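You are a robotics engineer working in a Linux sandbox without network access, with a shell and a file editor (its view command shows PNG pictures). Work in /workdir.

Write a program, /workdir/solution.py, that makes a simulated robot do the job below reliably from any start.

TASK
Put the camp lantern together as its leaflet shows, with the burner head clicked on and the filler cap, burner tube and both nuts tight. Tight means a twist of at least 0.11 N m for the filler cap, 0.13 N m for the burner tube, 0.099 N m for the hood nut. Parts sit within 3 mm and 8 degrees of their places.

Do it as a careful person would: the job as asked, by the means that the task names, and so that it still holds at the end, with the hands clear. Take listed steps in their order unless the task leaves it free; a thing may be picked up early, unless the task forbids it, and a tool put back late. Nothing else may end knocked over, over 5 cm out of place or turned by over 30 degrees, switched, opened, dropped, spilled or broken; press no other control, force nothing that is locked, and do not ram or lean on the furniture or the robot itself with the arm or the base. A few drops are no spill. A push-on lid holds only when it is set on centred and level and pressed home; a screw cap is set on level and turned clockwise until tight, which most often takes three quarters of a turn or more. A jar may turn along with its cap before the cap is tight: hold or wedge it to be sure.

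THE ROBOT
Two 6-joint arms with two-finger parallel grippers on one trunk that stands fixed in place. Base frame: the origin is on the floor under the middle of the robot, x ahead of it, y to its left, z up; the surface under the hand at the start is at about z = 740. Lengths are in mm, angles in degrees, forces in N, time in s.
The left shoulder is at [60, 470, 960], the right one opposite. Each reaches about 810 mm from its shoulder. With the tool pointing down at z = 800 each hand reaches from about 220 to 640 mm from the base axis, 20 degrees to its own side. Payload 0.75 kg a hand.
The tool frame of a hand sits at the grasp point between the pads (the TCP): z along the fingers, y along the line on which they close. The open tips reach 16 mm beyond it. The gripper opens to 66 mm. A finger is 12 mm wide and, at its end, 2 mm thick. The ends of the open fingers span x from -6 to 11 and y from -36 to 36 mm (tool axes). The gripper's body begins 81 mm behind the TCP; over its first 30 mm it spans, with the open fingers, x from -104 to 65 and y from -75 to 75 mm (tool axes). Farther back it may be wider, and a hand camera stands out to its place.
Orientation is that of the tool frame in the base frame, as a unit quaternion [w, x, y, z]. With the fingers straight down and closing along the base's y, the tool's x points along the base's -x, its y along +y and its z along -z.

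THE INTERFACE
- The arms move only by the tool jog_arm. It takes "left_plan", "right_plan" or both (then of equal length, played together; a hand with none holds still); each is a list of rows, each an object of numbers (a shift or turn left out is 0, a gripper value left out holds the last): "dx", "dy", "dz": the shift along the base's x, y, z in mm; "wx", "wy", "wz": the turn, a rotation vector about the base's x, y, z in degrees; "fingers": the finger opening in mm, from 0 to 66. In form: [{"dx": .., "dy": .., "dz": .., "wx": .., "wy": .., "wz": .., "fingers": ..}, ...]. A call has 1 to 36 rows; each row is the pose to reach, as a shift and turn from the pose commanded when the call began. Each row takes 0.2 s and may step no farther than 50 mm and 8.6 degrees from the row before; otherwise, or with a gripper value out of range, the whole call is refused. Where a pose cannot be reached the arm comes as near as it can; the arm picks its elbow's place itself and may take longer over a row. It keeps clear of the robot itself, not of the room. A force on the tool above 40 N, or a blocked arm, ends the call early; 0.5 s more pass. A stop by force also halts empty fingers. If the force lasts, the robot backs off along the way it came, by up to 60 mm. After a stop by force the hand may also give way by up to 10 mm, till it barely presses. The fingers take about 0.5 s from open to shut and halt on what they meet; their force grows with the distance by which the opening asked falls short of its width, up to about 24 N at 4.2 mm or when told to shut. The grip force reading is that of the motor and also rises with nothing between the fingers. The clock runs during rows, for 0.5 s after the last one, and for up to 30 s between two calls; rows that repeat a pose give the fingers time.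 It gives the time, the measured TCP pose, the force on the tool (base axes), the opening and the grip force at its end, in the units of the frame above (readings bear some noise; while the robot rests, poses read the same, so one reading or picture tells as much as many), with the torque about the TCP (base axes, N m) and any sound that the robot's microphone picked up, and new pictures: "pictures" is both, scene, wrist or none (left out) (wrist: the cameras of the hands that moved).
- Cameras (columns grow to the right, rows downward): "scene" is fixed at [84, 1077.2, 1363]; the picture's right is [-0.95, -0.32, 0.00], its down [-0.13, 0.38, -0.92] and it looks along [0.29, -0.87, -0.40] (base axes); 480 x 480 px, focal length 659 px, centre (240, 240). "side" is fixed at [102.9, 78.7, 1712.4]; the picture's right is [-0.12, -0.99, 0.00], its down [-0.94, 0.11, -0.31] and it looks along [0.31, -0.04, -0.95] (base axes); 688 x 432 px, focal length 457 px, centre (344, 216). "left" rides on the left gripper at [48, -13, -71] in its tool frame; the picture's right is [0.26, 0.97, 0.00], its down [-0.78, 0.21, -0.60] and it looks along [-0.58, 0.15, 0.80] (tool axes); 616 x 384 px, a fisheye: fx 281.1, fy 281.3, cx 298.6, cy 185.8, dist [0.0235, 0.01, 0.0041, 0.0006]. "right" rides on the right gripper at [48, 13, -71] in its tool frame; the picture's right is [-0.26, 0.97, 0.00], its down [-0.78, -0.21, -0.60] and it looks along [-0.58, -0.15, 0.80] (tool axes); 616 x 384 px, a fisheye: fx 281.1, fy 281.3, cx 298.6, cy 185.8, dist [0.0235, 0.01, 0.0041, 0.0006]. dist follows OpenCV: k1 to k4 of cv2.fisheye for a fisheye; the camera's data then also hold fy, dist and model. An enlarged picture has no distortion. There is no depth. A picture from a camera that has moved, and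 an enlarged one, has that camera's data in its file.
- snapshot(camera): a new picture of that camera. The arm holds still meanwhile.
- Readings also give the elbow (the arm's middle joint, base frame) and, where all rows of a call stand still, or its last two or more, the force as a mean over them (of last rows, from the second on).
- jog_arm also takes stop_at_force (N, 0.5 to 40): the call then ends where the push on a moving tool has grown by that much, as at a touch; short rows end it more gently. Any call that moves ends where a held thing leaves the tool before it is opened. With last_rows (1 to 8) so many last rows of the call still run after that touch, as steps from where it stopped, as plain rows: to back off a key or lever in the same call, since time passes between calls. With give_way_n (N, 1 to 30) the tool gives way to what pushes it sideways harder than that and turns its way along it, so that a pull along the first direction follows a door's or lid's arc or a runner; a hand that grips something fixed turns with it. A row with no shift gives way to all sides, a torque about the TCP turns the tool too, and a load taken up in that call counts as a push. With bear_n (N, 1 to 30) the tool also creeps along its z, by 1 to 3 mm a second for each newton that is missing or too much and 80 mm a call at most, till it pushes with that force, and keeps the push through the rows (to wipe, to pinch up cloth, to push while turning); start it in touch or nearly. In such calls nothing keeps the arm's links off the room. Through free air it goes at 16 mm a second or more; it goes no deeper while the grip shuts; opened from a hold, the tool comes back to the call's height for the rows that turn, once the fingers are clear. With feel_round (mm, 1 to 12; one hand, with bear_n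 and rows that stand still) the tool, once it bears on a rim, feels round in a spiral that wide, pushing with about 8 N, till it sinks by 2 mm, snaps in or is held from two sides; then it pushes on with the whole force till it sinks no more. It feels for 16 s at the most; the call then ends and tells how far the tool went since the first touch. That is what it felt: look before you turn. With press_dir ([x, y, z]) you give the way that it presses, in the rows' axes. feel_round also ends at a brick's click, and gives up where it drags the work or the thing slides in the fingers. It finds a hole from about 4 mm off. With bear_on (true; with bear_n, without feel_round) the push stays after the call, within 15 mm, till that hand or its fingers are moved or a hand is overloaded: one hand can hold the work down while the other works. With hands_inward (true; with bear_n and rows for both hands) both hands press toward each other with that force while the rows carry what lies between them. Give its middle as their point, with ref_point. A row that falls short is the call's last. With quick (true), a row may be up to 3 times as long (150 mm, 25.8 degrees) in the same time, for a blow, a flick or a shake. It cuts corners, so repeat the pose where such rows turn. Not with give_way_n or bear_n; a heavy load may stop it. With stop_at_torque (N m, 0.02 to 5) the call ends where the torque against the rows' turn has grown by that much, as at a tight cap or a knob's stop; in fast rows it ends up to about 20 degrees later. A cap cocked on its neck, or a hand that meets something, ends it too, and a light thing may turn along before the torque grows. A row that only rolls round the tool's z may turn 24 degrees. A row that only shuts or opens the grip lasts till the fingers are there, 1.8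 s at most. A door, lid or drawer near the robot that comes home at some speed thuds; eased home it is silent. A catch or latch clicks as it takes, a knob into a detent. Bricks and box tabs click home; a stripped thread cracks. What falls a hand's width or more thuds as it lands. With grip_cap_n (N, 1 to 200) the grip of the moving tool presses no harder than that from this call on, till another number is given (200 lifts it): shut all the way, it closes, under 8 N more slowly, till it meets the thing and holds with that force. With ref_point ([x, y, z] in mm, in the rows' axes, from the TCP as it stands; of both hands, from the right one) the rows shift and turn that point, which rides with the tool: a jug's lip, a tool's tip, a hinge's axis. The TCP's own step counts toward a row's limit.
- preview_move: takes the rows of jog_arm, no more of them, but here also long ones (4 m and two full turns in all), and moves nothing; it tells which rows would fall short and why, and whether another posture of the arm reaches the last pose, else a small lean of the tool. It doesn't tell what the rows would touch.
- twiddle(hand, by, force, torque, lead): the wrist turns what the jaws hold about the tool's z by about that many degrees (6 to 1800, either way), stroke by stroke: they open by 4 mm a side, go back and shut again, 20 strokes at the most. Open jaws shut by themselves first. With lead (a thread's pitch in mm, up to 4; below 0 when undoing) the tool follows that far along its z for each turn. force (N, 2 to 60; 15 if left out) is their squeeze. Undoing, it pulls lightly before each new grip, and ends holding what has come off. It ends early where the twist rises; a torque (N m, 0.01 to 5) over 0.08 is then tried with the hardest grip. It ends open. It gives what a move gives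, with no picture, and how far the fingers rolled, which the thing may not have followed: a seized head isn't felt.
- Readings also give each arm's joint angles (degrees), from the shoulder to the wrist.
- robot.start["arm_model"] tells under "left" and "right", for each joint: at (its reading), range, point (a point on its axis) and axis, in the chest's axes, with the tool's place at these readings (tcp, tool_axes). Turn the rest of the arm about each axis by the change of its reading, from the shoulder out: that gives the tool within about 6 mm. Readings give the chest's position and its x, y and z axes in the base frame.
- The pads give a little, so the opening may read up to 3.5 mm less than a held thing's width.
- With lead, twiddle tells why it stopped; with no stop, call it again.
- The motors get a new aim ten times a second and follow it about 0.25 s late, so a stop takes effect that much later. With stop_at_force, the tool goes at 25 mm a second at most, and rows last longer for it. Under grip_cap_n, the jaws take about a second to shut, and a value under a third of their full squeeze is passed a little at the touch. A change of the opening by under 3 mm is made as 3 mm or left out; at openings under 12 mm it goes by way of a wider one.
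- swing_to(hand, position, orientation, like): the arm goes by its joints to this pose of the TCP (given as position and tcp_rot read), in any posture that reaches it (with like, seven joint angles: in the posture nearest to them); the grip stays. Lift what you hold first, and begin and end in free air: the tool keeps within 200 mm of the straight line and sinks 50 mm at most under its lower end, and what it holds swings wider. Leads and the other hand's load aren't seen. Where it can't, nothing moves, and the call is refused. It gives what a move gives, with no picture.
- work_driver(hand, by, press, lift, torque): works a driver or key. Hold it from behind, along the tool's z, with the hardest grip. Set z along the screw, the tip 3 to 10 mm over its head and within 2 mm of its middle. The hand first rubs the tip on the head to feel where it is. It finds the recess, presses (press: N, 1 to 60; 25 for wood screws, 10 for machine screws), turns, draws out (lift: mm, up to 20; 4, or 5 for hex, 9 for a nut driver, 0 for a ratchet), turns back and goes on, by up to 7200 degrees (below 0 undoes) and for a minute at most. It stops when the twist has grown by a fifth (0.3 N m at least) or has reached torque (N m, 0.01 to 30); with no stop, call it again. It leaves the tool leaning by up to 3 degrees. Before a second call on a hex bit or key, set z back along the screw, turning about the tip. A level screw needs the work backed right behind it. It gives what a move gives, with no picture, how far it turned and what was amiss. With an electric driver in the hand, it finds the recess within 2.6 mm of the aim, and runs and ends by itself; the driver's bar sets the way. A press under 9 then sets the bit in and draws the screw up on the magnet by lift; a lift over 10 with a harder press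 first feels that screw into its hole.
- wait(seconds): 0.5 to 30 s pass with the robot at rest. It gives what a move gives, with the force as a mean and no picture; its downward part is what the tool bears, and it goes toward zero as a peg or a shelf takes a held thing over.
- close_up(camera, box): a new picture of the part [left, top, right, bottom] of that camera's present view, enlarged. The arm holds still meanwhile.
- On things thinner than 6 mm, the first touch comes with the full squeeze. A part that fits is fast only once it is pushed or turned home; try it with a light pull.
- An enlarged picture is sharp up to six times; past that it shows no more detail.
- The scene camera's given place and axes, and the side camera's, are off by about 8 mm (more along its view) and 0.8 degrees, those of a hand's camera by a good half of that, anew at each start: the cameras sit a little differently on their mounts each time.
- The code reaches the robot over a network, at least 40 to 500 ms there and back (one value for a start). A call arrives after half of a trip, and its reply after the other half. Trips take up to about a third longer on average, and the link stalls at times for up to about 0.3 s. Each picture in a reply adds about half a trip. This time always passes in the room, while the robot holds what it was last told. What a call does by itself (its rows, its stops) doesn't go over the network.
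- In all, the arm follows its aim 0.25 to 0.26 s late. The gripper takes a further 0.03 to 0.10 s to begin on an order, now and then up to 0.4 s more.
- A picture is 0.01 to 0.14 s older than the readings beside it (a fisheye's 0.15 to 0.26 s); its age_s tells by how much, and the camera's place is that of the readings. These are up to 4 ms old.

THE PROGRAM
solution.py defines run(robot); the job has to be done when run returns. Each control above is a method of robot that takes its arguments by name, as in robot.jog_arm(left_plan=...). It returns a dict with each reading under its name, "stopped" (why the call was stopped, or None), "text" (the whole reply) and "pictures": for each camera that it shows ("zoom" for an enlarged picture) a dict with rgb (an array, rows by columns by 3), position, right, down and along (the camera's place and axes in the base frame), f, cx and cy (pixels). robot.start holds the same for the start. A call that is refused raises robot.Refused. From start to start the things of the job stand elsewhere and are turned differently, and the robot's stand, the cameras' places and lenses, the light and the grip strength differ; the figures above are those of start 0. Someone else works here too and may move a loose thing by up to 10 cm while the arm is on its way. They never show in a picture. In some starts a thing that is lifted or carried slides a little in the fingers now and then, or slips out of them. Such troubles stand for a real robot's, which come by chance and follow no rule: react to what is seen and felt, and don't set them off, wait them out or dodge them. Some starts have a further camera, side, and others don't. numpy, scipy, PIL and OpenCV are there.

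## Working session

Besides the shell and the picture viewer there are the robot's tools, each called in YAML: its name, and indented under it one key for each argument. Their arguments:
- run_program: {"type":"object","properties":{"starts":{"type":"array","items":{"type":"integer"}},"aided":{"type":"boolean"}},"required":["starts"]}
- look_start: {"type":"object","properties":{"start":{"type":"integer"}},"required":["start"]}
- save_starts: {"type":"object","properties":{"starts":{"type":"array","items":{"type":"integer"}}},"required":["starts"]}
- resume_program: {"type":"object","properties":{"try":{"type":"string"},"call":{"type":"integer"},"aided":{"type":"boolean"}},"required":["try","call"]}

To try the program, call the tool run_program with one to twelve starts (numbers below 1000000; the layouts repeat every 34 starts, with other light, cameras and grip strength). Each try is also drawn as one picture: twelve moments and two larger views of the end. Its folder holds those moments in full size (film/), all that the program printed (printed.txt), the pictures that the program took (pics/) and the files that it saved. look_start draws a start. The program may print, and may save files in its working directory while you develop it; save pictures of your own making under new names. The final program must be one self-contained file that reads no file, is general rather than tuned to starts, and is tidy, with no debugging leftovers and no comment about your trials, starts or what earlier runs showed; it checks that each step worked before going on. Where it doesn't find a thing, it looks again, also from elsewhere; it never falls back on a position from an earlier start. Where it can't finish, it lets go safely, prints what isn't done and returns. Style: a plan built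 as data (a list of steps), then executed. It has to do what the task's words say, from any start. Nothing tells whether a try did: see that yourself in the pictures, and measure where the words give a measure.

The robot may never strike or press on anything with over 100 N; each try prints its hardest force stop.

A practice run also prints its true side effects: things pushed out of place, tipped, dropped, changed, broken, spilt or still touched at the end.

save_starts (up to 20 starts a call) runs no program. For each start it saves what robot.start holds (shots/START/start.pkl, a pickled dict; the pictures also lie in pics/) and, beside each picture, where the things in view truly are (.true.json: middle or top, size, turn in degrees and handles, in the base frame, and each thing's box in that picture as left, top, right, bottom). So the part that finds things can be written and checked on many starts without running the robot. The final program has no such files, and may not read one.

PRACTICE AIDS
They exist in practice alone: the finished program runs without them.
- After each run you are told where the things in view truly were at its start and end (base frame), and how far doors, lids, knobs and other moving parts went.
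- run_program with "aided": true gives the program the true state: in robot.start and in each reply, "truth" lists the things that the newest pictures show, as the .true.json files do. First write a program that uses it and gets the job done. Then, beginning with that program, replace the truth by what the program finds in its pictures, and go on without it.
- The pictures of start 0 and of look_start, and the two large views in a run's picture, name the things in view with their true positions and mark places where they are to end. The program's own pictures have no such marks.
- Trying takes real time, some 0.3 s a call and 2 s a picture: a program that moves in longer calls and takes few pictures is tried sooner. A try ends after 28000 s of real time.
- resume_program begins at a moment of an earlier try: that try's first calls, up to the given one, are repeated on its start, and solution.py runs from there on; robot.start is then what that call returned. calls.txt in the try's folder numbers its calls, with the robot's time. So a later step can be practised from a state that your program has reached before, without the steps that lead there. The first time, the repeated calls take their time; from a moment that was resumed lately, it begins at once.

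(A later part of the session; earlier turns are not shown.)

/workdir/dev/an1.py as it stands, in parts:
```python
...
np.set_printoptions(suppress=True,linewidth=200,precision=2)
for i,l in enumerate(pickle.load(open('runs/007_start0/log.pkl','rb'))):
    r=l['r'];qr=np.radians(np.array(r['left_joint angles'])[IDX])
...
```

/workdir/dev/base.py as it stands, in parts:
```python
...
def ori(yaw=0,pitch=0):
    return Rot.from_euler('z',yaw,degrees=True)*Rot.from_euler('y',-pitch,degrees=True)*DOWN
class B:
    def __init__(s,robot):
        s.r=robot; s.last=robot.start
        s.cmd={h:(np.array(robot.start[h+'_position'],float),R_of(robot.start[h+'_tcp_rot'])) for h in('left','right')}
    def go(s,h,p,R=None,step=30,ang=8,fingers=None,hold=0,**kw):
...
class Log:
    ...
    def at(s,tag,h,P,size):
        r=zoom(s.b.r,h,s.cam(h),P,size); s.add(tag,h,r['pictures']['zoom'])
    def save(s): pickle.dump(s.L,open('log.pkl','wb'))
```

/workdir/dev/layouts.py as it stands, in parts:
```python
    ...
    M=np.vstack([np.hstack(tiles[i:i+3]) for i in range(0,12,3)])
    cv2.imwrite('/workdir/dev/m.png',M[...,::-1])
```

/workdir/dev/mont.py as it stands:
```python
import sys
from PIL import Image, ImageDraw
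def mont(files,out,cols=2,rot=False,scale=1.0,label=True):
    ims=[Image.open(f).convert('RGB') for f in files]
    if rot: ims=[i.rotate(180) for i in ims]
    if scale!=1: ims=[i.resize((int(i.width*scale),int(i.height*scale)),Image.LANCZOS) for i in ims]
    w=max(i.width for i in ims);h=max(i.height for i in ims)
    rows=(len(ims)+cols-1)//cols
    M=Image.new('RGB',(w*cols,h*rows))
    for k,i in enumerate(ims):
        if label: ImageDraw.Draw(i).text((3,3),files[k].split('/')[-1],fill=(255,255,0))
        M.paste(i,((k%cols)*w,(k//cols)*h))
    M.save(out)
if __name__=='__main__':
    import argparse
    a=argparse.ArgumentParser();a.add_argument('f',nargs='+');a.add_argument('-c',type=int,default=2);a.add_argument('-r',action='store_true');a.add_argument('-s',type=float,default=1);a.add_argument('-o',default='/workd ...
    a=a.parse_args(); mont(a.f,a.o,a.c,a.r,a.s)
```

View /workdir/dev/m1.png

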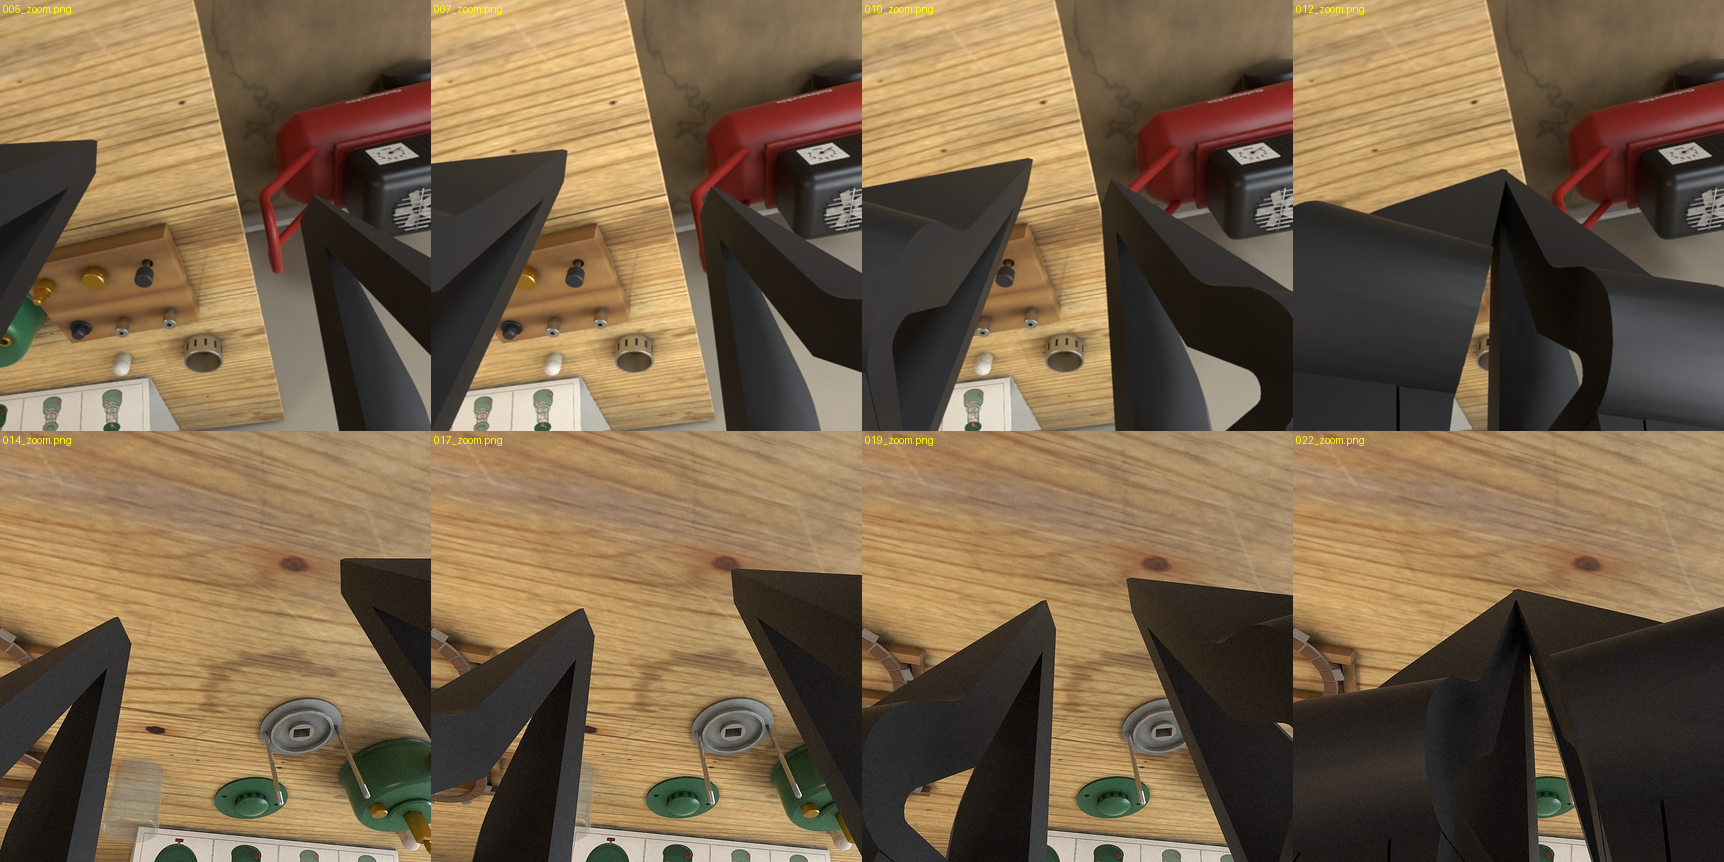

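View /workdir/dev/m2.png

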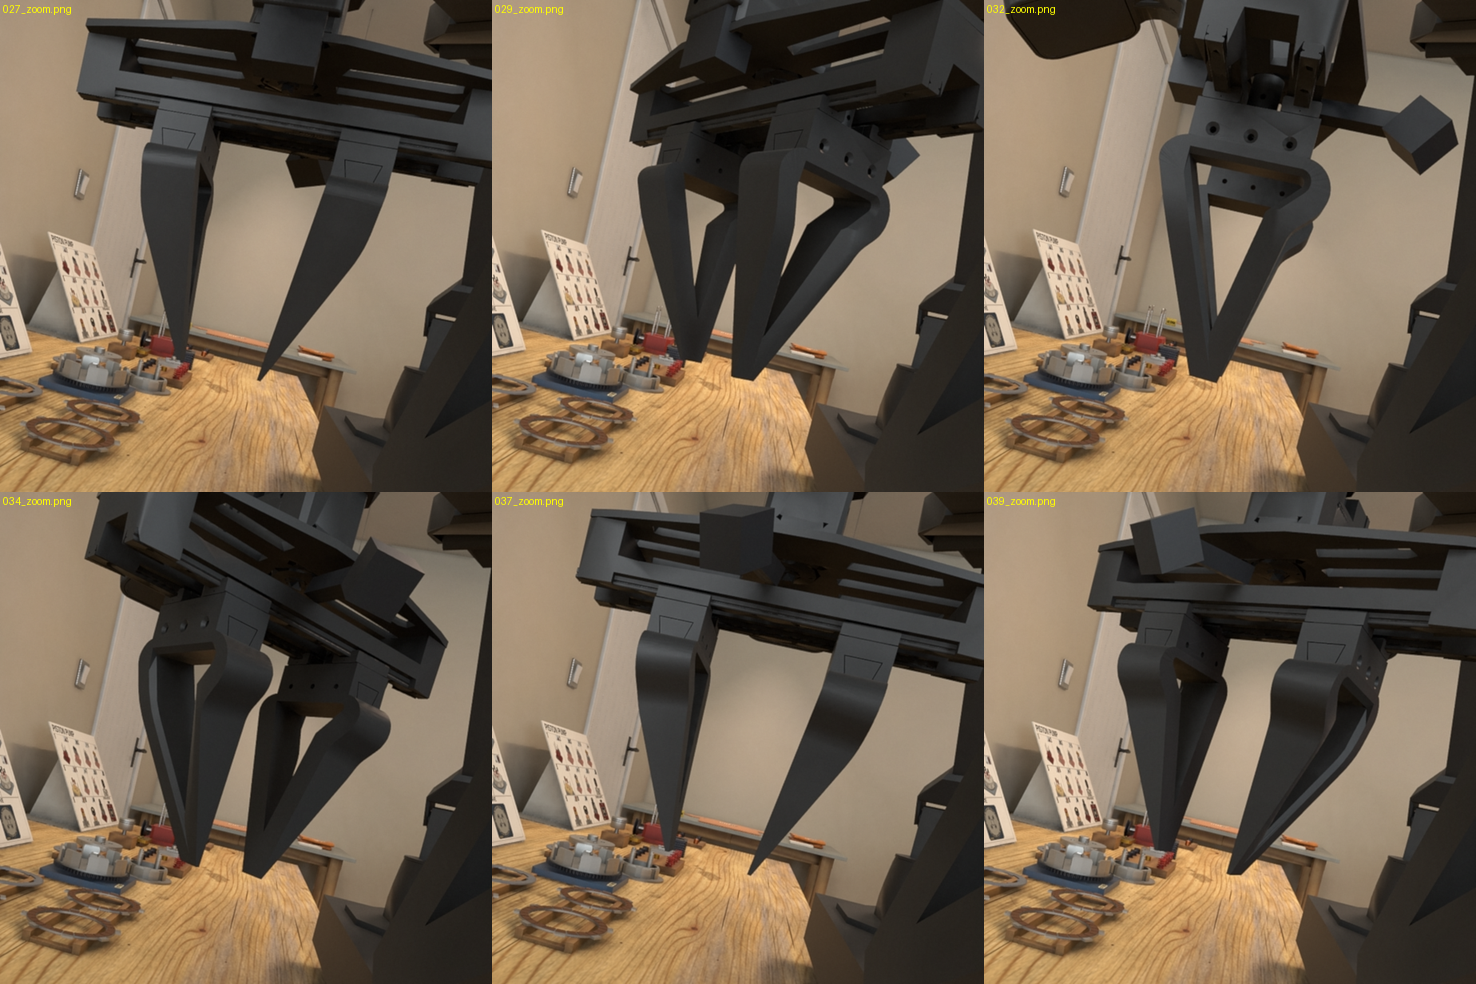

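```bash
cd /workdir; cat dev/base.py > solution.py; cat >> solution.py <<'E'
def run(robot):
    b=B(robot); g=Log(b)
    def view(tag,h,P,yaw,pitch,dist,size,side=0):
        R=ori(yaw,pitch); c=np.array([48,-13 if h=='left' else 13,-71.]); aim=np.array([0,side,24.])-c; aim/=np.linalg.norm(aim)
        b.go(h,np.array(P)-R.apply(c+aim*dist),R,hold=2)
        g.at(tag,h,P,size)
    b.go('right',[300,-300,1000],ori(30,0))
    T=[523,50,795]
    for yaw,pitch,d in ((-40,15,200),(-10,20,200),(-70,20,200),(-42,35,190),(-42,28,150),(-70,38,190),(-10,38,190),(-110,25,210),(25,25,210)):
        view('tank','left',T,yaw,pitch,d,150)
        g.at('tanktop','left',[523,50,812],100)
    b.go('left',[450,200,950],ori(-30,10))
    for yaw,pitch,d in ((-30,20,160),(-30,35,150),(20,5,150)):
        view('collar','left',[589,296,754],yaw,pitch,d,80)
    for yaw,pitch,d in ((-30,20,150),(-30,35,150)):
        view('mantle','left',[624,165,754],yaw,pitch,d,50)
    b.go('left',[450,200,950],ori(-30,10))
    for yaw,pitch,d in ((0,0,220),(-90,0,220),(-45,30,200)):
        view('block','left',[371,99,774],yaw,pitch,d,220)
    for nm,P in (('plunger',[328,154,785]),('cap',[333,96,778]),('tube',[338,38,783]),('nut',[409,102,781]),('head',[414,44,778])):
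        for yaw,pitch,d in ((-50,0,130),(-50,30,140)):
            view(nm,'left',P,yaw,pitch,d,45)
    b.go('left',[330,300,1000],ori(-30,0))
    for yaw,pitch,d in ((40,0,200),(0,15,190),(70,30,190),(20,35,190)):
        view('frame','right',[396,-55,775],yaw,pitch,d,130)
    b.go('right',[480,-150,950],ori(30,10))
    for yaw,pitch,d in ((40,15,170),(0,25,170),(50,35,170)):
        view('hood','right',[575,-118,748],yaw,pitch,d,120)
    for yaw,pitch,d in ((30,0,180),(0,15,180),(30,35,180)):
        view('globe','right',[542,-259,774],yaw,pitch,d,110)
    g.save()
E
```

```text
(no output)
```

run_program:
  starts: [0]

```text
start 0: the program ran to its end; ended at 140 s after 88 calls; force stops 0; side effects: none; picture: runs/009_start0/film.png
truly, at the start (base frame, mm): pump plunger middle [328.0, 154.0, 770.0], turned -85.0 degrees; slotted collar middle [589.0, 296.0, 754.0], turned -55.0 degrees; lantern frame middle [396.0, -55.0, 782.0], turned -89.0 degrees; hard mantle middle [624.0, 165.0, 754.0], turned -100.0 degrees; glass globe middle [542.0, -259.0, 774.0], turned -75.0 degrees; lantern hood middle [575.0, -118.0, 748.0], turned -76.0 degrees; filler cap middle [333.0, 96.0, 774.0], turned -85.0 degrees; burner tube middle [338.0, 38.0, 781.0], turned -85.0 degrees; burner head middle [414.0, 44.0, 774.0], turned -85.0 degrees; hood nut middle [404.0, 160.0, 777.0], turned -85.0 degrees; hood nut middle [409.0, 102.0, 777.0], turned -85.0 degrees; drilled parts block middle [371.0, 99.0, 757.0], turned -85.0 degrees; lantern tank middle [523.0, 50.0, 789.0], turned -90.0 degrees
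truly, at the end (base frame, mm): pump plunger middle [325.0, 159.0, 770.0], turned -85.0 degrees; slotted collar middle [589.0, 296.0, 754.0], turned -55.0 degrees; lantern frame middle [396.0, -55.0, 782.0], turned -89.0 degrees; hard mantle middle [624.0, 165.0, 754.0], turned -100.0 degrees; glass globe middle [542.0, -296.0, 774.0], turned -35.0 degrees; lantern hood middle [575.0, -118.0, 748.0], turned -76.0 degrees; filler cap middle [332.0, 97.0, 774.0], turned -85.0 degrees; burner tube middle [338.0, 40.0, 781.0], turned -85.0 degrees; burner head middle [413.0, 46.0, 774.0], turned -85.0 degrees; hood nut middle [403.0, 162.0, 777.0], turned -85.0 degrees; hood nut middle [408.0, 104.0, 777.0], turned -84.0 degrees; friction plate middle [460.0, -388.0, 754.0], turned -76.0 degrees; friction plate middle [605.0, -388.0, 754.0], turned -62.0 degrees; long plate rest middle [460.0, -460.0, 746.0], turned -90.0 degrees; long plate rest middle [605.0, -460.0, 746.0], turned -90.0 degrees; friction plate middle [460.0, -532.0, 754.0], turned -90.0 degrees
 -3.6, -3.2] None [55.6, 17.5, 0.0, 126.2, -15.0, 8.3, 19.6]
left cmd [329.3  44.  827.2] err [-1.5  3.2  1.4] [-0.5  0.8  0.2] F [-4.6, 8.0, 0.3] None [57.3, 37.9, 0.0, 78.2, 1.0, 64.0, 7.1]
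left cmd [309.7  65.5 821.6] err [ -0.7   4.7 -10.8] [ 1.   1.3 -0.4] F [4.5, -6.7, -4.1] None [59.9, 24.0, 0.0, 114.0, -17.2, 14.4, 25.2]
left cmd [400.3 108.  825.2] err [-6.1  3.7  0.6] [-0.5  0.8  0.1] F [-6.6, 7.3, 1.9] None [46.7, 36.3, 0.0, 81.7, 1.0, 62.1, -3.7]
left cmd [380.7 129.5 819.6] err [ -5.9   3.2 -10.2] [ 0.7  1.8 -0.5] F [4.8, -5.9, -4.0] None [45.6, 23.0, 0.0, 116.4, 14.2, 12.9, -17.8]
left cmd [405.3  50.  822.2] err [-1.9  3.4  1.8] [-0.3  1.2 -0.1] F [-7.4, 8.5, 0.6] None [50.1, 46.6, 0.0, 62.7, 1.1, 71.2, -0.3]
left cmd [385.7  71.5 816.6] err [-2.4  4.3 -9.9] [ 0.9  1.5 -1. ] F [6.1, -7.2, -2.2] None [50.3, 29.6, 0.0, 104.6, 2.6, 17.6, -2.7]
left cmd [ 330.  300. 1000.] err [-2.5 -2.6 -5.9] [-0.3  1.5 -0. ] F [-0.6, -0.5, -3.9] None [32.2, -5.4, 0.0, 109.0, 1.0, 77.6, 1.9]
right cmd [357.  -73.1 881.2] err [-2.8 -5.1  2. ] [ 0.6  0.7 -0.1] F [-7.1, -8.9, -1.1] None [52.7, 31.5, 0.0, 78.3, 1.0, 70.1, 12.5]
right cmd [335.  -45.  859.4] err [-2.6 -3.5 -0.3] [-0.2 -0.1  0.1] F [2.5, 4.2, 1.2] None [62.4, 31.4, 0.0, 84.9, -15.8, 57.7, 70.0]
right cmd [ 359.  -127.5  840.8] err [-3.2 -4.1 -7.7] [-0.6  1.9  0.7] F [4.3, 5.3, -4.9] None [42.5, 19.3, 0.0, 116.5, 38.5, 23.7, -60.6]
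right cmd [311.6 -75.  833.5] err [-3.9 -6.6  3.2] [0.4 0.3 0.7] F [-1.9, -6.1, 1.7] None [67.8, 21.7, 0.0, 114.4, -55.5, 30.2, 93.2]
right cmd [ 480. -150.  950.] err [-4.3 -2.8 -0.6] [0.7 0.7 0.2] F [-7.8, -6.4, -1.4] None [37.5, 27.9, 0.0, 71.9, -0.4, 70.4, 7.4]
right cmd [ 533.5 -142.9  817.6] err [-6.6 -4.3 -1.3] [0.4 1.3 0.3] F [-6.7, -3.6, 2.2] None [33.7, 43.1, 0.0, 72.3, 3.5, 50.7, -8.5]
right cmd [ 515.9 -110.4  808.3] err [-3.2 -4.8  2. ] [ 0.8 -0.2  0.2] F [-3.7, -4.5, 1.4] None [43.8, 43.0, 0.0, 76.5, -24.3, 43.8, 58.9]
right cmd [ 525.  -165.7  797.1] err [ -5.5  -2.5 -14.8] [0.1 2.  0.6] F [6.2, 4.8, -3.8] None [28.5, 38.3, 0.0, 96.1, 43.6, 19.3, -59.7]
right cmd [ 509.4 -267.6  862.5] err [ -6.9  -4.2 -10.6] [0.3 2.1 0.2] F [-4.8, -1.3, -3.3] None [23.7, 34.2, 0.0, 80.0, 1.2, 67.6, -7.0]
right cmd [ 487.6 -250.2  851. ] err [ -4.5  -4.6 -11.7] [-0.1  1.4  0.2] F [9.2, 4.8, -2.6] None [29.8, 26.2, 0.0, 98.1, -9.6, 44.4, 35.7]
right cmd [ 470.5 -290.1  827.8] err [-5.9 -0.8 -6.9] [0.6 1.9 0.8] F [6.3, 2.8, -5.0] None [20.9, 18.5, 0.0, 124.2, 57.9, 7.9, -65.1]
```

```bash
cd /workdir; ls runs/009_start0/pics/*zoom.png | wc -l; python3 dev/mont.py -r $(ls runs/009_start0/pics/*zoom.png | tail -n +19 ) -o dev/m2.png -c 7 -s 0.42
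```

```text
46
```

View /workdir/dev/m2.png

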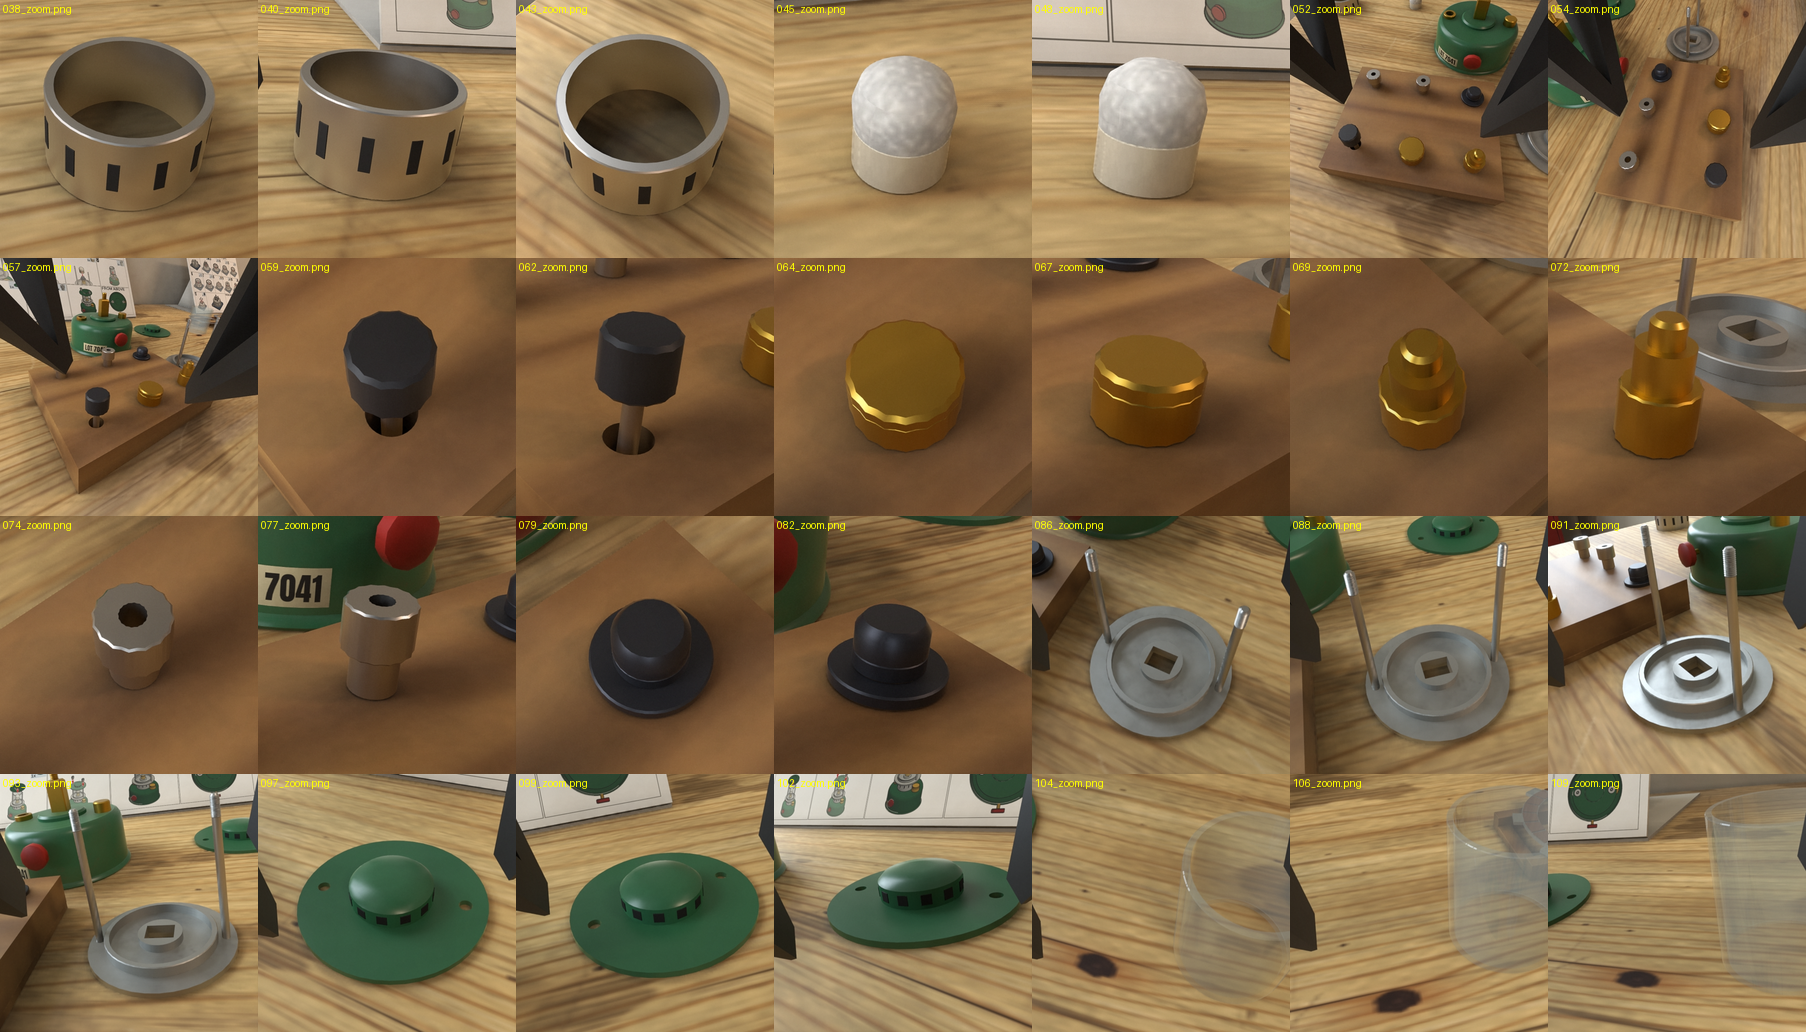

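```bash
mkdir -p /workdir/src; cd /workdir; cat > src/a_head.py <<'E'
"""Puts the camp lantern together as its leaflet shows.

Every part is found by fitting the edges of its shape to the hand cameras'
pictures.  The tank is first slid to where both hands reach it from above;
then each part is taken, measured in the fingers, lined up with its seat,
set down and checked.  Lengths are in mm; poses are 4 x 4 matrices.
"""
import cv2
import numpy as np
from scipy.spatial import ConvexHull
from scipy.spatial.transform import Rotation


# ---------------------------------------------------------------- geometry

def pose(shift=(0, 0, 0), turn=(0, 0, 0)):
    """The pose with this shift and this rotation vector (degrees)."""
    T = np.eye(4)
    T[:3, :3] = Rotation.from_rotvec(np.array(turn, float), degrees=True).as_matrix()
    T[:3, 3] = shift
    return T


def inv(T):
    U = np.eye(4)
    U[:3, :3] = T[:3, :3].T
    U[:3, 3] = -T[:3, :3].T @ T[:3, 3]
    return U


def apply(T, points):
    return np.asarray(points, float) @ T[:3, :3].T + T[:3, 3]


def turn_of(T):
    """The rotation vector of a pose, in degrees."""
    return Rotation.from_matrix(T[:3, :3]).as_rotvec(degrees=True)


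def yaw_of(T):
    return np.degrees(np.arctan2(T[1, 0], T[0, 0]))


def tilt_of(T):
    return np.degrees(np.arccos(np.clip(T[2, 2], -1, 1)))


def upright(point, yaw=0.0):
    return pose(point, (0, 0, yaw))


def wrap(angle, period=360.0):
    return (angle + period / 2) % period - period / 2


def norm(v):
    return np.linalg.norm(v, axis=-1)


def unit(v):
    v = np.asarray(v, float)
    return v / np.maximum(norm(v), 1e-12)[..., None]
E
cat > src/b_vision.py <<'E'


# ------------------------------------------------------------------ shapes

class Lathe:
    """A turned solid.  Its outline of (r, z) runs with the solid on the left;
    a third value of 0 marks a corner that shows no line of its own."""

    def __init__(self, outline, at=(0, 0), sides=True):
        self.rz = np.array([p[:2] for p in outline], float)
        self.sharp = np.array([len(p) < 3 and p[0] > 0 for p in outline])
        self.at = np.array([*at, 0.0])
        self.sides = sides
        run = unit(np.diff(self.rz, axis=0))
        self.normal = np.c_[run[:, 1], -run[:, 0]]

    def edges(self, eye, step):
        """Points, tangents and outward normals of the lines seen from eye."""
        eye = eye - self.at
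        far, toward = np.hypot(eye[0], eye[1]) + 1e-9, np.arctan2(eye[1], eye[0])
        (r, z), (nr, nz) = self.rz.T, self.normal.T
        closed = np.allclose(self.rz[0], self.rz[-1])
        found = []
        for j in range(len(r) - closed):
            if r[j] <= 0:
                continue
            beside = [k % len(nr) for k in (j - 1, j) if closed or 0 <= k < len(nr)]
            a = np.linspace(0, 2 * np.pi, max(12, int(2 * np.pi * r[j] / step)), False)
            facing = sum(nr[k] * (far * np.cos(a) - r[j]) + nz[k] * (eye[2] - z[j]) > 0
                         for k in beside)
            a = toward + a[facing >= 1 if self.sharp[j] else facing == len(beside) - 1]
            c, s, one = np.cos(a), np.sin(a), np.ones(len(a))
            n = unit(self.normal[beside].sum(0))
            if self.sharp[j] or len(beside) == 2:
                found.append(np.c_[r[j] * c, r[j] * s, z[j] * one, -s, c, 0 * one,
                                   n[0] * c, n[0] * s, n[1] * one])
        for k in np.flatnonzero((nr > 0.05) & self.sides):
            cos = (r[k] - nz[k] * (eye[2] - z[k]) / nr[k]) / far
            count = int(round(norm(self.rz[k + 1] - self.rz[k]) / step))
            if abs(cos) >= 1 or count == 0:
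                continue
            t = (np.arange(count)[:, None] + 0.5) / count
            rr, zz = (self.rz[k] + t * (self.rz[k + 1] - self.rz[k])).T
            for a in (toward + np.arccos(cos), toward - np.arccos(cos)):
                c, s = np.cos(a), np.sin(a)
                rest = [-nz[k] * c, -nz[k] * s, nr[k], nr[k] * c, nr[k] * s, nz[k]]
                found.append(np.c_[rr * c, rr * s, zz, np.tile(rest, (count, 1))])
        found = np.vstack(found + [np.zeros((0, 9))])
        found[:, :3] += self.at
        return found

    def hides(self, points, eye):
        """Whether the solid lies between each point and the eye."""
        p, d = points - self.at, eye - points
        (r, z), (nr, nz) = self.rz.T, self.normal.T
        level = nr * r[:-1] + nz * z[:-1]
        u, v = level - nz * p[:, 2:], -nz * d[:, 2:]
        a = nr ** 2 * (d[:, :2] ** 2).sum(1)[:, None] - v * v
        b = nr ** 2 * (p[:, :2] * d[:, :2]).sum(1)[:, None] - u * v
        c = nr ** 2 * (p[:, :2] ** 2).sum(1)[:, None] - u * u
        square = b * b - a * c
        a = np.where(abs(a) < 1e-9, 1e-9, a)
        hit = np.zeros(len(p), bool)
        for sign in (-1, 1):
            t = (-b + sign * np.sqrt(np.maximum(square, 0))) / a
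            radius = np.hypot(p[:, :1] + t * d[:, :1], p[:, 1:2] + t * d[:, 1:2])
            dr, dz = radius - r[:-1], p[:, 2:] + t * d[:, 2:] - z[:-1]
            along = (nr * dz - nz * dr) / norm(np.diff(self.rz, axis=0))
            hit |= ((t > 0) & (t < 1) & (along >= 0) & (along <= 1)
                    & (abs(nr * dr + nz * dz) < 0.01)).any(1)
        return hit


class Lines:
    """Straight lines on a surface that faces the given way."""

    def __init__(self, ends, normal=(0, 0, 1)):
        self.ends = np.array(ends, float).reshape(-1, 2, 3)
        self.normals = np.broadcast_to(np.array(normal, float), (len(self.ends), 3))

    def edges(self, eye, step):
        found = [np.zeros((0, 9))]
        for (a, b), n in zip(self.ends, self.normals):
            count = int(round(norm(b - a) / step))
            t = (np.arange(count)[:, None] + 0.5) / max(count, 1)
            found.append(np.c_[a + t * (b - a), np.tile([*unit(b - a), *n], (count, 1))])
        return np.vstack(found)

    def hides(self, points, eye):
        return np.zeros(len(points), bool)


class Hull(Lines):
    """The convex solid round some corners; a plain one shows no lines."""

    def __init__(self, corners, plain=False):
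        hull = ConvexHull(corners)
        self.planes = hull.equations
        ends, normals = [], []
        for i, others in enumerate([] if plain else hull.neighbors):
            for k, j in enumerate(others):
                if i < j and self.planes[i, :3] @ self.planes[j, :3] < 0.9:
                    ends.append(hull.points[np.delete(hull.simplices[i], k)])
                    normals.append(unit(self.planes[i, :3] + self.planes[j, :3]))
        super().__init__(ends, np.reshape(normals, (-1, 3)))

    def hides(self, points, eye):
        height = points @ self.planes[:, :3].T + self.planes[:, 3]
        rate = (eye - points) @ self.planes[:, :3].T + 1e-12
        t = -height / rate
        return (np.where(rate < 0, t, 0).max(1).clip(0)
                < np.where(rate > 0, t, 1).min(1).clip(None, 1))


class Placed:
    """Some solids at a pose, as one solid; a clear one hides nothing."""

    def __init__(self, solids, at=np.eye(4), lines=True, clear=False):
        self.solids, self.at, self.lines, self.clear = solids, at, lines, clear

    def edges(self, eye, step):
        eye = apply(inv(self.at), eye)
        found = [s.edges(eye, step) for s in self.solids if self.lines]
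        found = np.vstack(found + [np.zeros((0, 9))]).reshape(-1, 3, 3) @ self.at[:3, :3].T
        found[:, 0] += self.at[:3, 3]
        return found.reshape(-1, 9)

    def hides(self, points, eye):
        back = inv(self.at)
        points, eye = apply(back, points), apply(back, eye)
        hidden = np.zeros(len(points), bool)
        for solid in [] if self.clear else self.solids:
            hidden[~hidden] = solid.hides(points[~hidden], eye)
        return hidden


def box(x, y, z):
    return [(a, b, c) for a in x for b in y for c in z]


# ---------------------------------------------------------------- pictures

def camera_pose(data):
    T = np.eye(4)
    T[:3, :3] = Rotation.from_matrix(
        np.c_[data["right"], data["down"], data["along"]]).as_matrix()
    T[:3, 3] = data["position"]
    return T


class Picture:
    """A picture, its lens, its camera's pose and the solids that ride with it."""

    def __init__(self, data, at, screens=()):
        self.rgb = np.asarray(data["rgb"])
        self.image = np.sqrt(self.rgb.astype(np.float32) + 8) * 16
        self.f = np.array([data["f"], data.get("fy", data["f"])], float)
        self.centre = np.array([data["cx"], data["cy"]], float) - 0.5
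        self.dist = data.get("dist")
        self.at, self.eye, self.screens = at, at[:3, 3], list(screens)
        self.size = np.array(self.rgb.shape[1::-1])

    def project(self, points):
        p = apply(inv(self.at), points)
        if self.dist is None:
            return self.centre + self.f * p[..., :2] / np.maximum(p[..., 2:], 1.0)
        off = np.maximum(norm(p[..., :2]), 1e-9)
        a = np.arctan2(off, p[..., 2])
        bent = a * np.polyval([*self.dist[::-1], 1.0], a * a)
        return self.centre + self.f * p[..., :2] * (bent / off)[..., None]

    def holds(self, pixels, margin=3):
        return ((pixels > margin) & (pixels < self.size - 1 - margin)).all(-1)

    def scale(self, point):
        """Pixels per mm at a point."""
        return norm(self.project(point + self.at[:3, 0]) - self.project(point))

    def colours(self, pixels, image=None):
        grid = np.asarray(pixels, np.float32).reshape(len(pixels), -1, 2)
        return cv2.remap(self.image if image is None else image, grid, None, cv2.INTER_LINEAR,
                         borderMode=cv2.BORDER_REPLICATE).reshape(*np.shape(pixels)[:-1], -1)

    def visible_edges(self, thing, others=(), spacing=5.0):
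        """The points and tangents of a placed thing's lines that this picture shows."""
        e = thing.edges(self.eye, spacing / self.scale(thing.at[:3, 3]))
        e = e[self.holds(self.project(e[:, :3]))]
        for solid in [thing, *others, *self.screens]:
            e = e[~solid.hides(e[:, :3] + 0.12 * e[:, 6:], self.eye)]
        return e[:, :3], e[:, 3:6]

    def across(self, points, tangents):
        """The pixels of points on lines, and the unit normals of these lines there."""
        pixels = self.project(points)
        run = unit(self.project(points + 0.05 * tangents) - pixels)
        return pixels, np.c_[-run[:, 1], run[:, 0]]

    def steps(self, pixels, normals, reach, stride=1.0):
        """How strongly the colour changes across a line, at offsets along each normal."""
        offsets = np.arange(-reach - 1, reach + 2) * stride
        grid = (pixels[:, None, None] + offsets[:, None, None] * normals[:, None, None]
                + np.array([-2, -1, 0, 1, 2.0])[:, None] * (normals[:, None, None, ::-1] * (1, -1)))
        line = self.colours(grid).mean(2)
        return norm(line[:, 2:] - line[:, :-2])


# ---------------------------------------------------------- fitting shapes

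def shift_search(picture, points, tangents, reach):
    """The shift in pixels at which most of the lines lie on edges of the picture."""
    k = max(1.0, reach / 24)
    small = cv2.resize(picture.image, None, fx=1 / k, fy=1 / k, interpolation=cv2.INTER_AREA)
    small = cv2.GaussianBlur(small, (0, 0), 0.7)
    gx, gy = (cv2.Sobel(small, cv2.CV_32F, a, 1 - a) / 4 for a in (1, 0))
    pixels, normals = picture.across(points, tangents)
    way = np.round(np.arctan2(normals[:, 1], normals[:, 0]) / np.pi * 12).astype(int) % 12
    cells = np.round((pixels + 0.5) / k - 0.5).astype(int)
    r = int(np.ceil(reach / k))
    score = np.zeros((2 * r + 1, 2 * r + 1), np.float32)
    for w in np.unique(way):
        c, s = np.cos(w * np.pi / 12), np.sin(w * np.pi / 12)
        g = np.maximum(norm(c * gx + s * gy) - 1.5 * norm(c * gy - s * gx), 0)
        g = np.pad(cv2.GaussianBlur(g / (g + 14), (0, 0), 0.9), r + 1)
        for x, y in cells[way == w] + 1:
            score += g[y:y + 2 * r + 1, x:x + 2 * r + 1]
    y, x = np.unravel_index(score.argmax(), score.shape)
    return (np.array([x, y]) - r) * k


def nearest_edges(picture, pixels, normals, reach):
    """For each point of a line: the offset of the likeliest edge, and its weight."""
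    r = int(np.ceil(reach)) + 1
    g = picture.steps(pixels, normals, r)
    peak = (g[:, 1:-1] >= g[:, :-2]) & (g[:, 1:-1] > g[:, 2:])
    firm = g[:, 1:-1] ** 2 / (g[:, 1:-1] ** 2 + 10.0 ** 2)
    score = peak * firm * np.exp(-0.5 * (np.arange(1 - r, r) / (0.7 * reach)) ** 2)
    best, rows = score.argmax(1), np.arange(len(g))
    a, b, c = (g[rows, best + i] for i in range(3))
    offset = best + 1 - r + (0.5 * (a - c) / np.minimum(a - 2 * b + c, -1e-6)).clip(-0.5, 0.5)
    return offset, firm[rows, best] * peak[rows, best]


class Fit:
    """A fitted pose, the share of its lines that lie on edges, and how many were in view."""

    def __init__(self, at, share=0.0, count=0):
        self.at, self.share, self.count = at, share, count


def fit(pictures, solids, guess, spread, search=0.0, others=(), pivot=(0, 0, 0)):
    """Moves the solids from the guess till their lines lie on the pictures' edges.
    spread: how far the guess may be off, along and round its axes at the pivot."""
    at, start = guess.copy(), guess @ pose(pivot)
    if search:
        view = pictures[0]
        points, tangents = view.visible_edges(Placed(solids, at), others, 7.0)
        if len(points) < 12:
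            return Fit(at)
        middle = points.mean(0)
        shift = shift_search(view, points, tangents, search * view.scale(middle))
        axes = start[:3, :3] * spread[:3]
        J = (view.project(middle + 0.01 * axes.T) - view.project(middle)).T / 0.01
        at[:3, 3] += axes @ np.linalg.pinv(J) @ shift
    for stage, reach in enumerate((9, 7, 6, 5, 4, 3, 3, 2.5, 2, 2, 2)):
        if stage in (0, 3, 7):
            seen = [p.visible_edges(Placed(solids, at), others) for p in pictures]
            seen = [(apply(inv(at), x), t @ at[:3, :3]) for x, t in seen]
        count = sum(len(x) for x, _ in seen)
        if count < 12:
            return Fit(at)
        here = at @ pose(pivot)
        rows, offsets, weights = [], [], []
        for view, (x, t) in zip(pictures, seen):
            if len(x) == 0:
                continue
            points = apply(at, x)
            pixels, normals = view.across(points, t @ at[:3, :3].T)
            offset, weight = nearest_edges(view, pixels, normals, reach)
            pull = np.stack([((view.project(points + 0.01 * a) - pixels) * normals).sum(1)
                             for a in here[:3, :3].T], 1) / 0.01
            rows.append(np.c_[pull, np.radians(np.cross(x - pivot, pull))])
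            offsets.append(offset)
            weights.append(weight)
        J, offset, weight = np.vstack(rows), np.concatenate(offsets), np.concatenate(weights)
        off = inv(start) @ here
        off = np.r_[off[:3, 3], turn_of(off)]
        stiff, move = np.diag(1 / np.array(spread, float) ** 2), np.zeros(6)
        for _ in range(4):
            w = weight / (1 + ((offset - J @ move) / (0.35 * reach)) ** 2) / (1.2 * reach) ** 2
            move = np.linalg.solve(J.T * w @ J + stiff, J.T * w @ offset - stiff @ off)
        at = here @ pose(move[:3], move[3:]) @ pose(np.negative(pivot))
    return Fit(at, float(np.mean(weight * (abs(offset - J @ move) < 1.5))), count)
E
cat > dev/lib.py <<'E'
import sys,pickle,json,glob,os
sys.path.insert(0,'/workdir/dev')
for _f in sorted(glob.glob('/workdir/src/*.py')): exec(compile(open(_f).read(),_f,'exec'))
np.set_printoptions(suppress=True,linewidth=200,precision=2)
def load(run):
    d=glob.glob(f'/workdir/runs/{run:03d}_*')[0]
    L=pickle.load(open(d+'/log.pkl','rb'))
    for l in L:
        if 'png' in l: l['pic']['rgb']=cv2.imdecode(l['png'],1)
    return L
def draw(p,things,others=(),sp=5.0,z=1,cols=((255,0,255),(0,255,255),(255,255,0),(0,255,0)),crop=None,gain=1.0):
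    im=cv2.resize((p.rgb*float(gain)).clip(0,255).astype('u1'),None,fx=z,fy=z,interpolation=cv2.INTER_CUBIC)
    for i,t in enumerate(things):
        x,_=p.visible_edges(t,[o for o in list(things)+list(others) if o is not t],sp)
        for u in (p.project(x)+.5)*z-.5: cv2.circle(im,(int(u[0]*8),int(u[1]*8)),5,cols[i%len(cols)],-1,cv2.LINE_AA,3)
    if crop is not None: im=im[int(crop[1]*z):int(crop[3]*z),int(crop[0]*z):int(crop[2]*z)]
    return im
def show(ims,cols=3,rot=True,out='/workdir/dev/m.png',s=1.0,labels=None):
    h=max(i.shape[0] for i in ims);w=max(i.shape[1] for i in ims)
    M=np.zeros((h*((len(ims)+cols-1)//cols),w*cols,3),'u1')
    for k,i in enumerate(ims):
        i=np.ascontiguousarray(i[::-1,::-1] if rot else i)
        if labels: cv2.putText(i,str(labels[k]),(4,22),0,0.7,(255,255,0),2)
        M[k//cols*h:k//cols*h+i.shape[0],k%cols*w:k%cols*w+i.shape[1]]=i
    if s!=1: M=cv2.resize(M,None,fx=s,fy=s,interpolation=cv2.INTER_AREA)
    cv2.imwrite(out,M[...,::-1])
def rays(p,uv):
    uv=np.asarray(uv,float)
    return unit(np.concatenate([(uv-p.centre)/p.f,np.ones(uv.shape[:-1]+(1,))],-1))@p.at[:3,:3].T
E
cat > dev/t1.py <<'E'
from lib import *
L=load(9)
def tank():
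    return [Lathe([(0,0),(58,0),(58,3),(55,6),(55,46,0),(54,50,0),(52,53.5,0),(48,56),(23,56),(23,59),(21,61),(0,61)]),
      Lathe([(8.5,56),(8.5,60),(7.7,61),(5.5,61),(5.5,40)],(0,42)),Lathe([(8,56),(8,64),(7,65),(0,65)],(0,-42)),
      Hull(box((-6,6),(-7,7),(61,88))),Lathe([(4,88),(4,97),(3,98),(0,98)])]
ims=[]
for l in [L[i] for i in (0,1,6,7,10,11)]:
    p=Picture(l['pic'],camera_pose(l['pic']))
    f=fit([p],tank(),upright([523,50,740]),[8,8,8,3,3,3],search=15,pivot=(0,0,55))
    print(f.at[:3,3],turn_of(f.at),f.share,f.count)
    ims.append(draw(p,[Placed(tank(),f.at)]))
show(ims)
E
cd dev; time python3 t1.py
```

```text
[525.1   50.75 743.51] [-0.54  0.48  1.04] 0.3807002902030945 1102
[527.68  48.02 741.2 ] [-1.55  0.28  0.42] 0.4382462799549103 1181
[526.85  53.76 741.27] [-0.84  0.47  2.08] 0.4345332384109497 1045
[529.4   51.55 740.11] [-1.22  0.23  1.37] 0.4678811728954315 979
[529.56  54.11 742.94] [-1.02  0.52  1.28] 0.39640313386917114 1071
[531.74  49.9  741.5 ] [-1.54  0.2   1.38] 0.46715980768203735 1008
real	0m2.088s
user	0m1.660s
sys	0m0.298s
```

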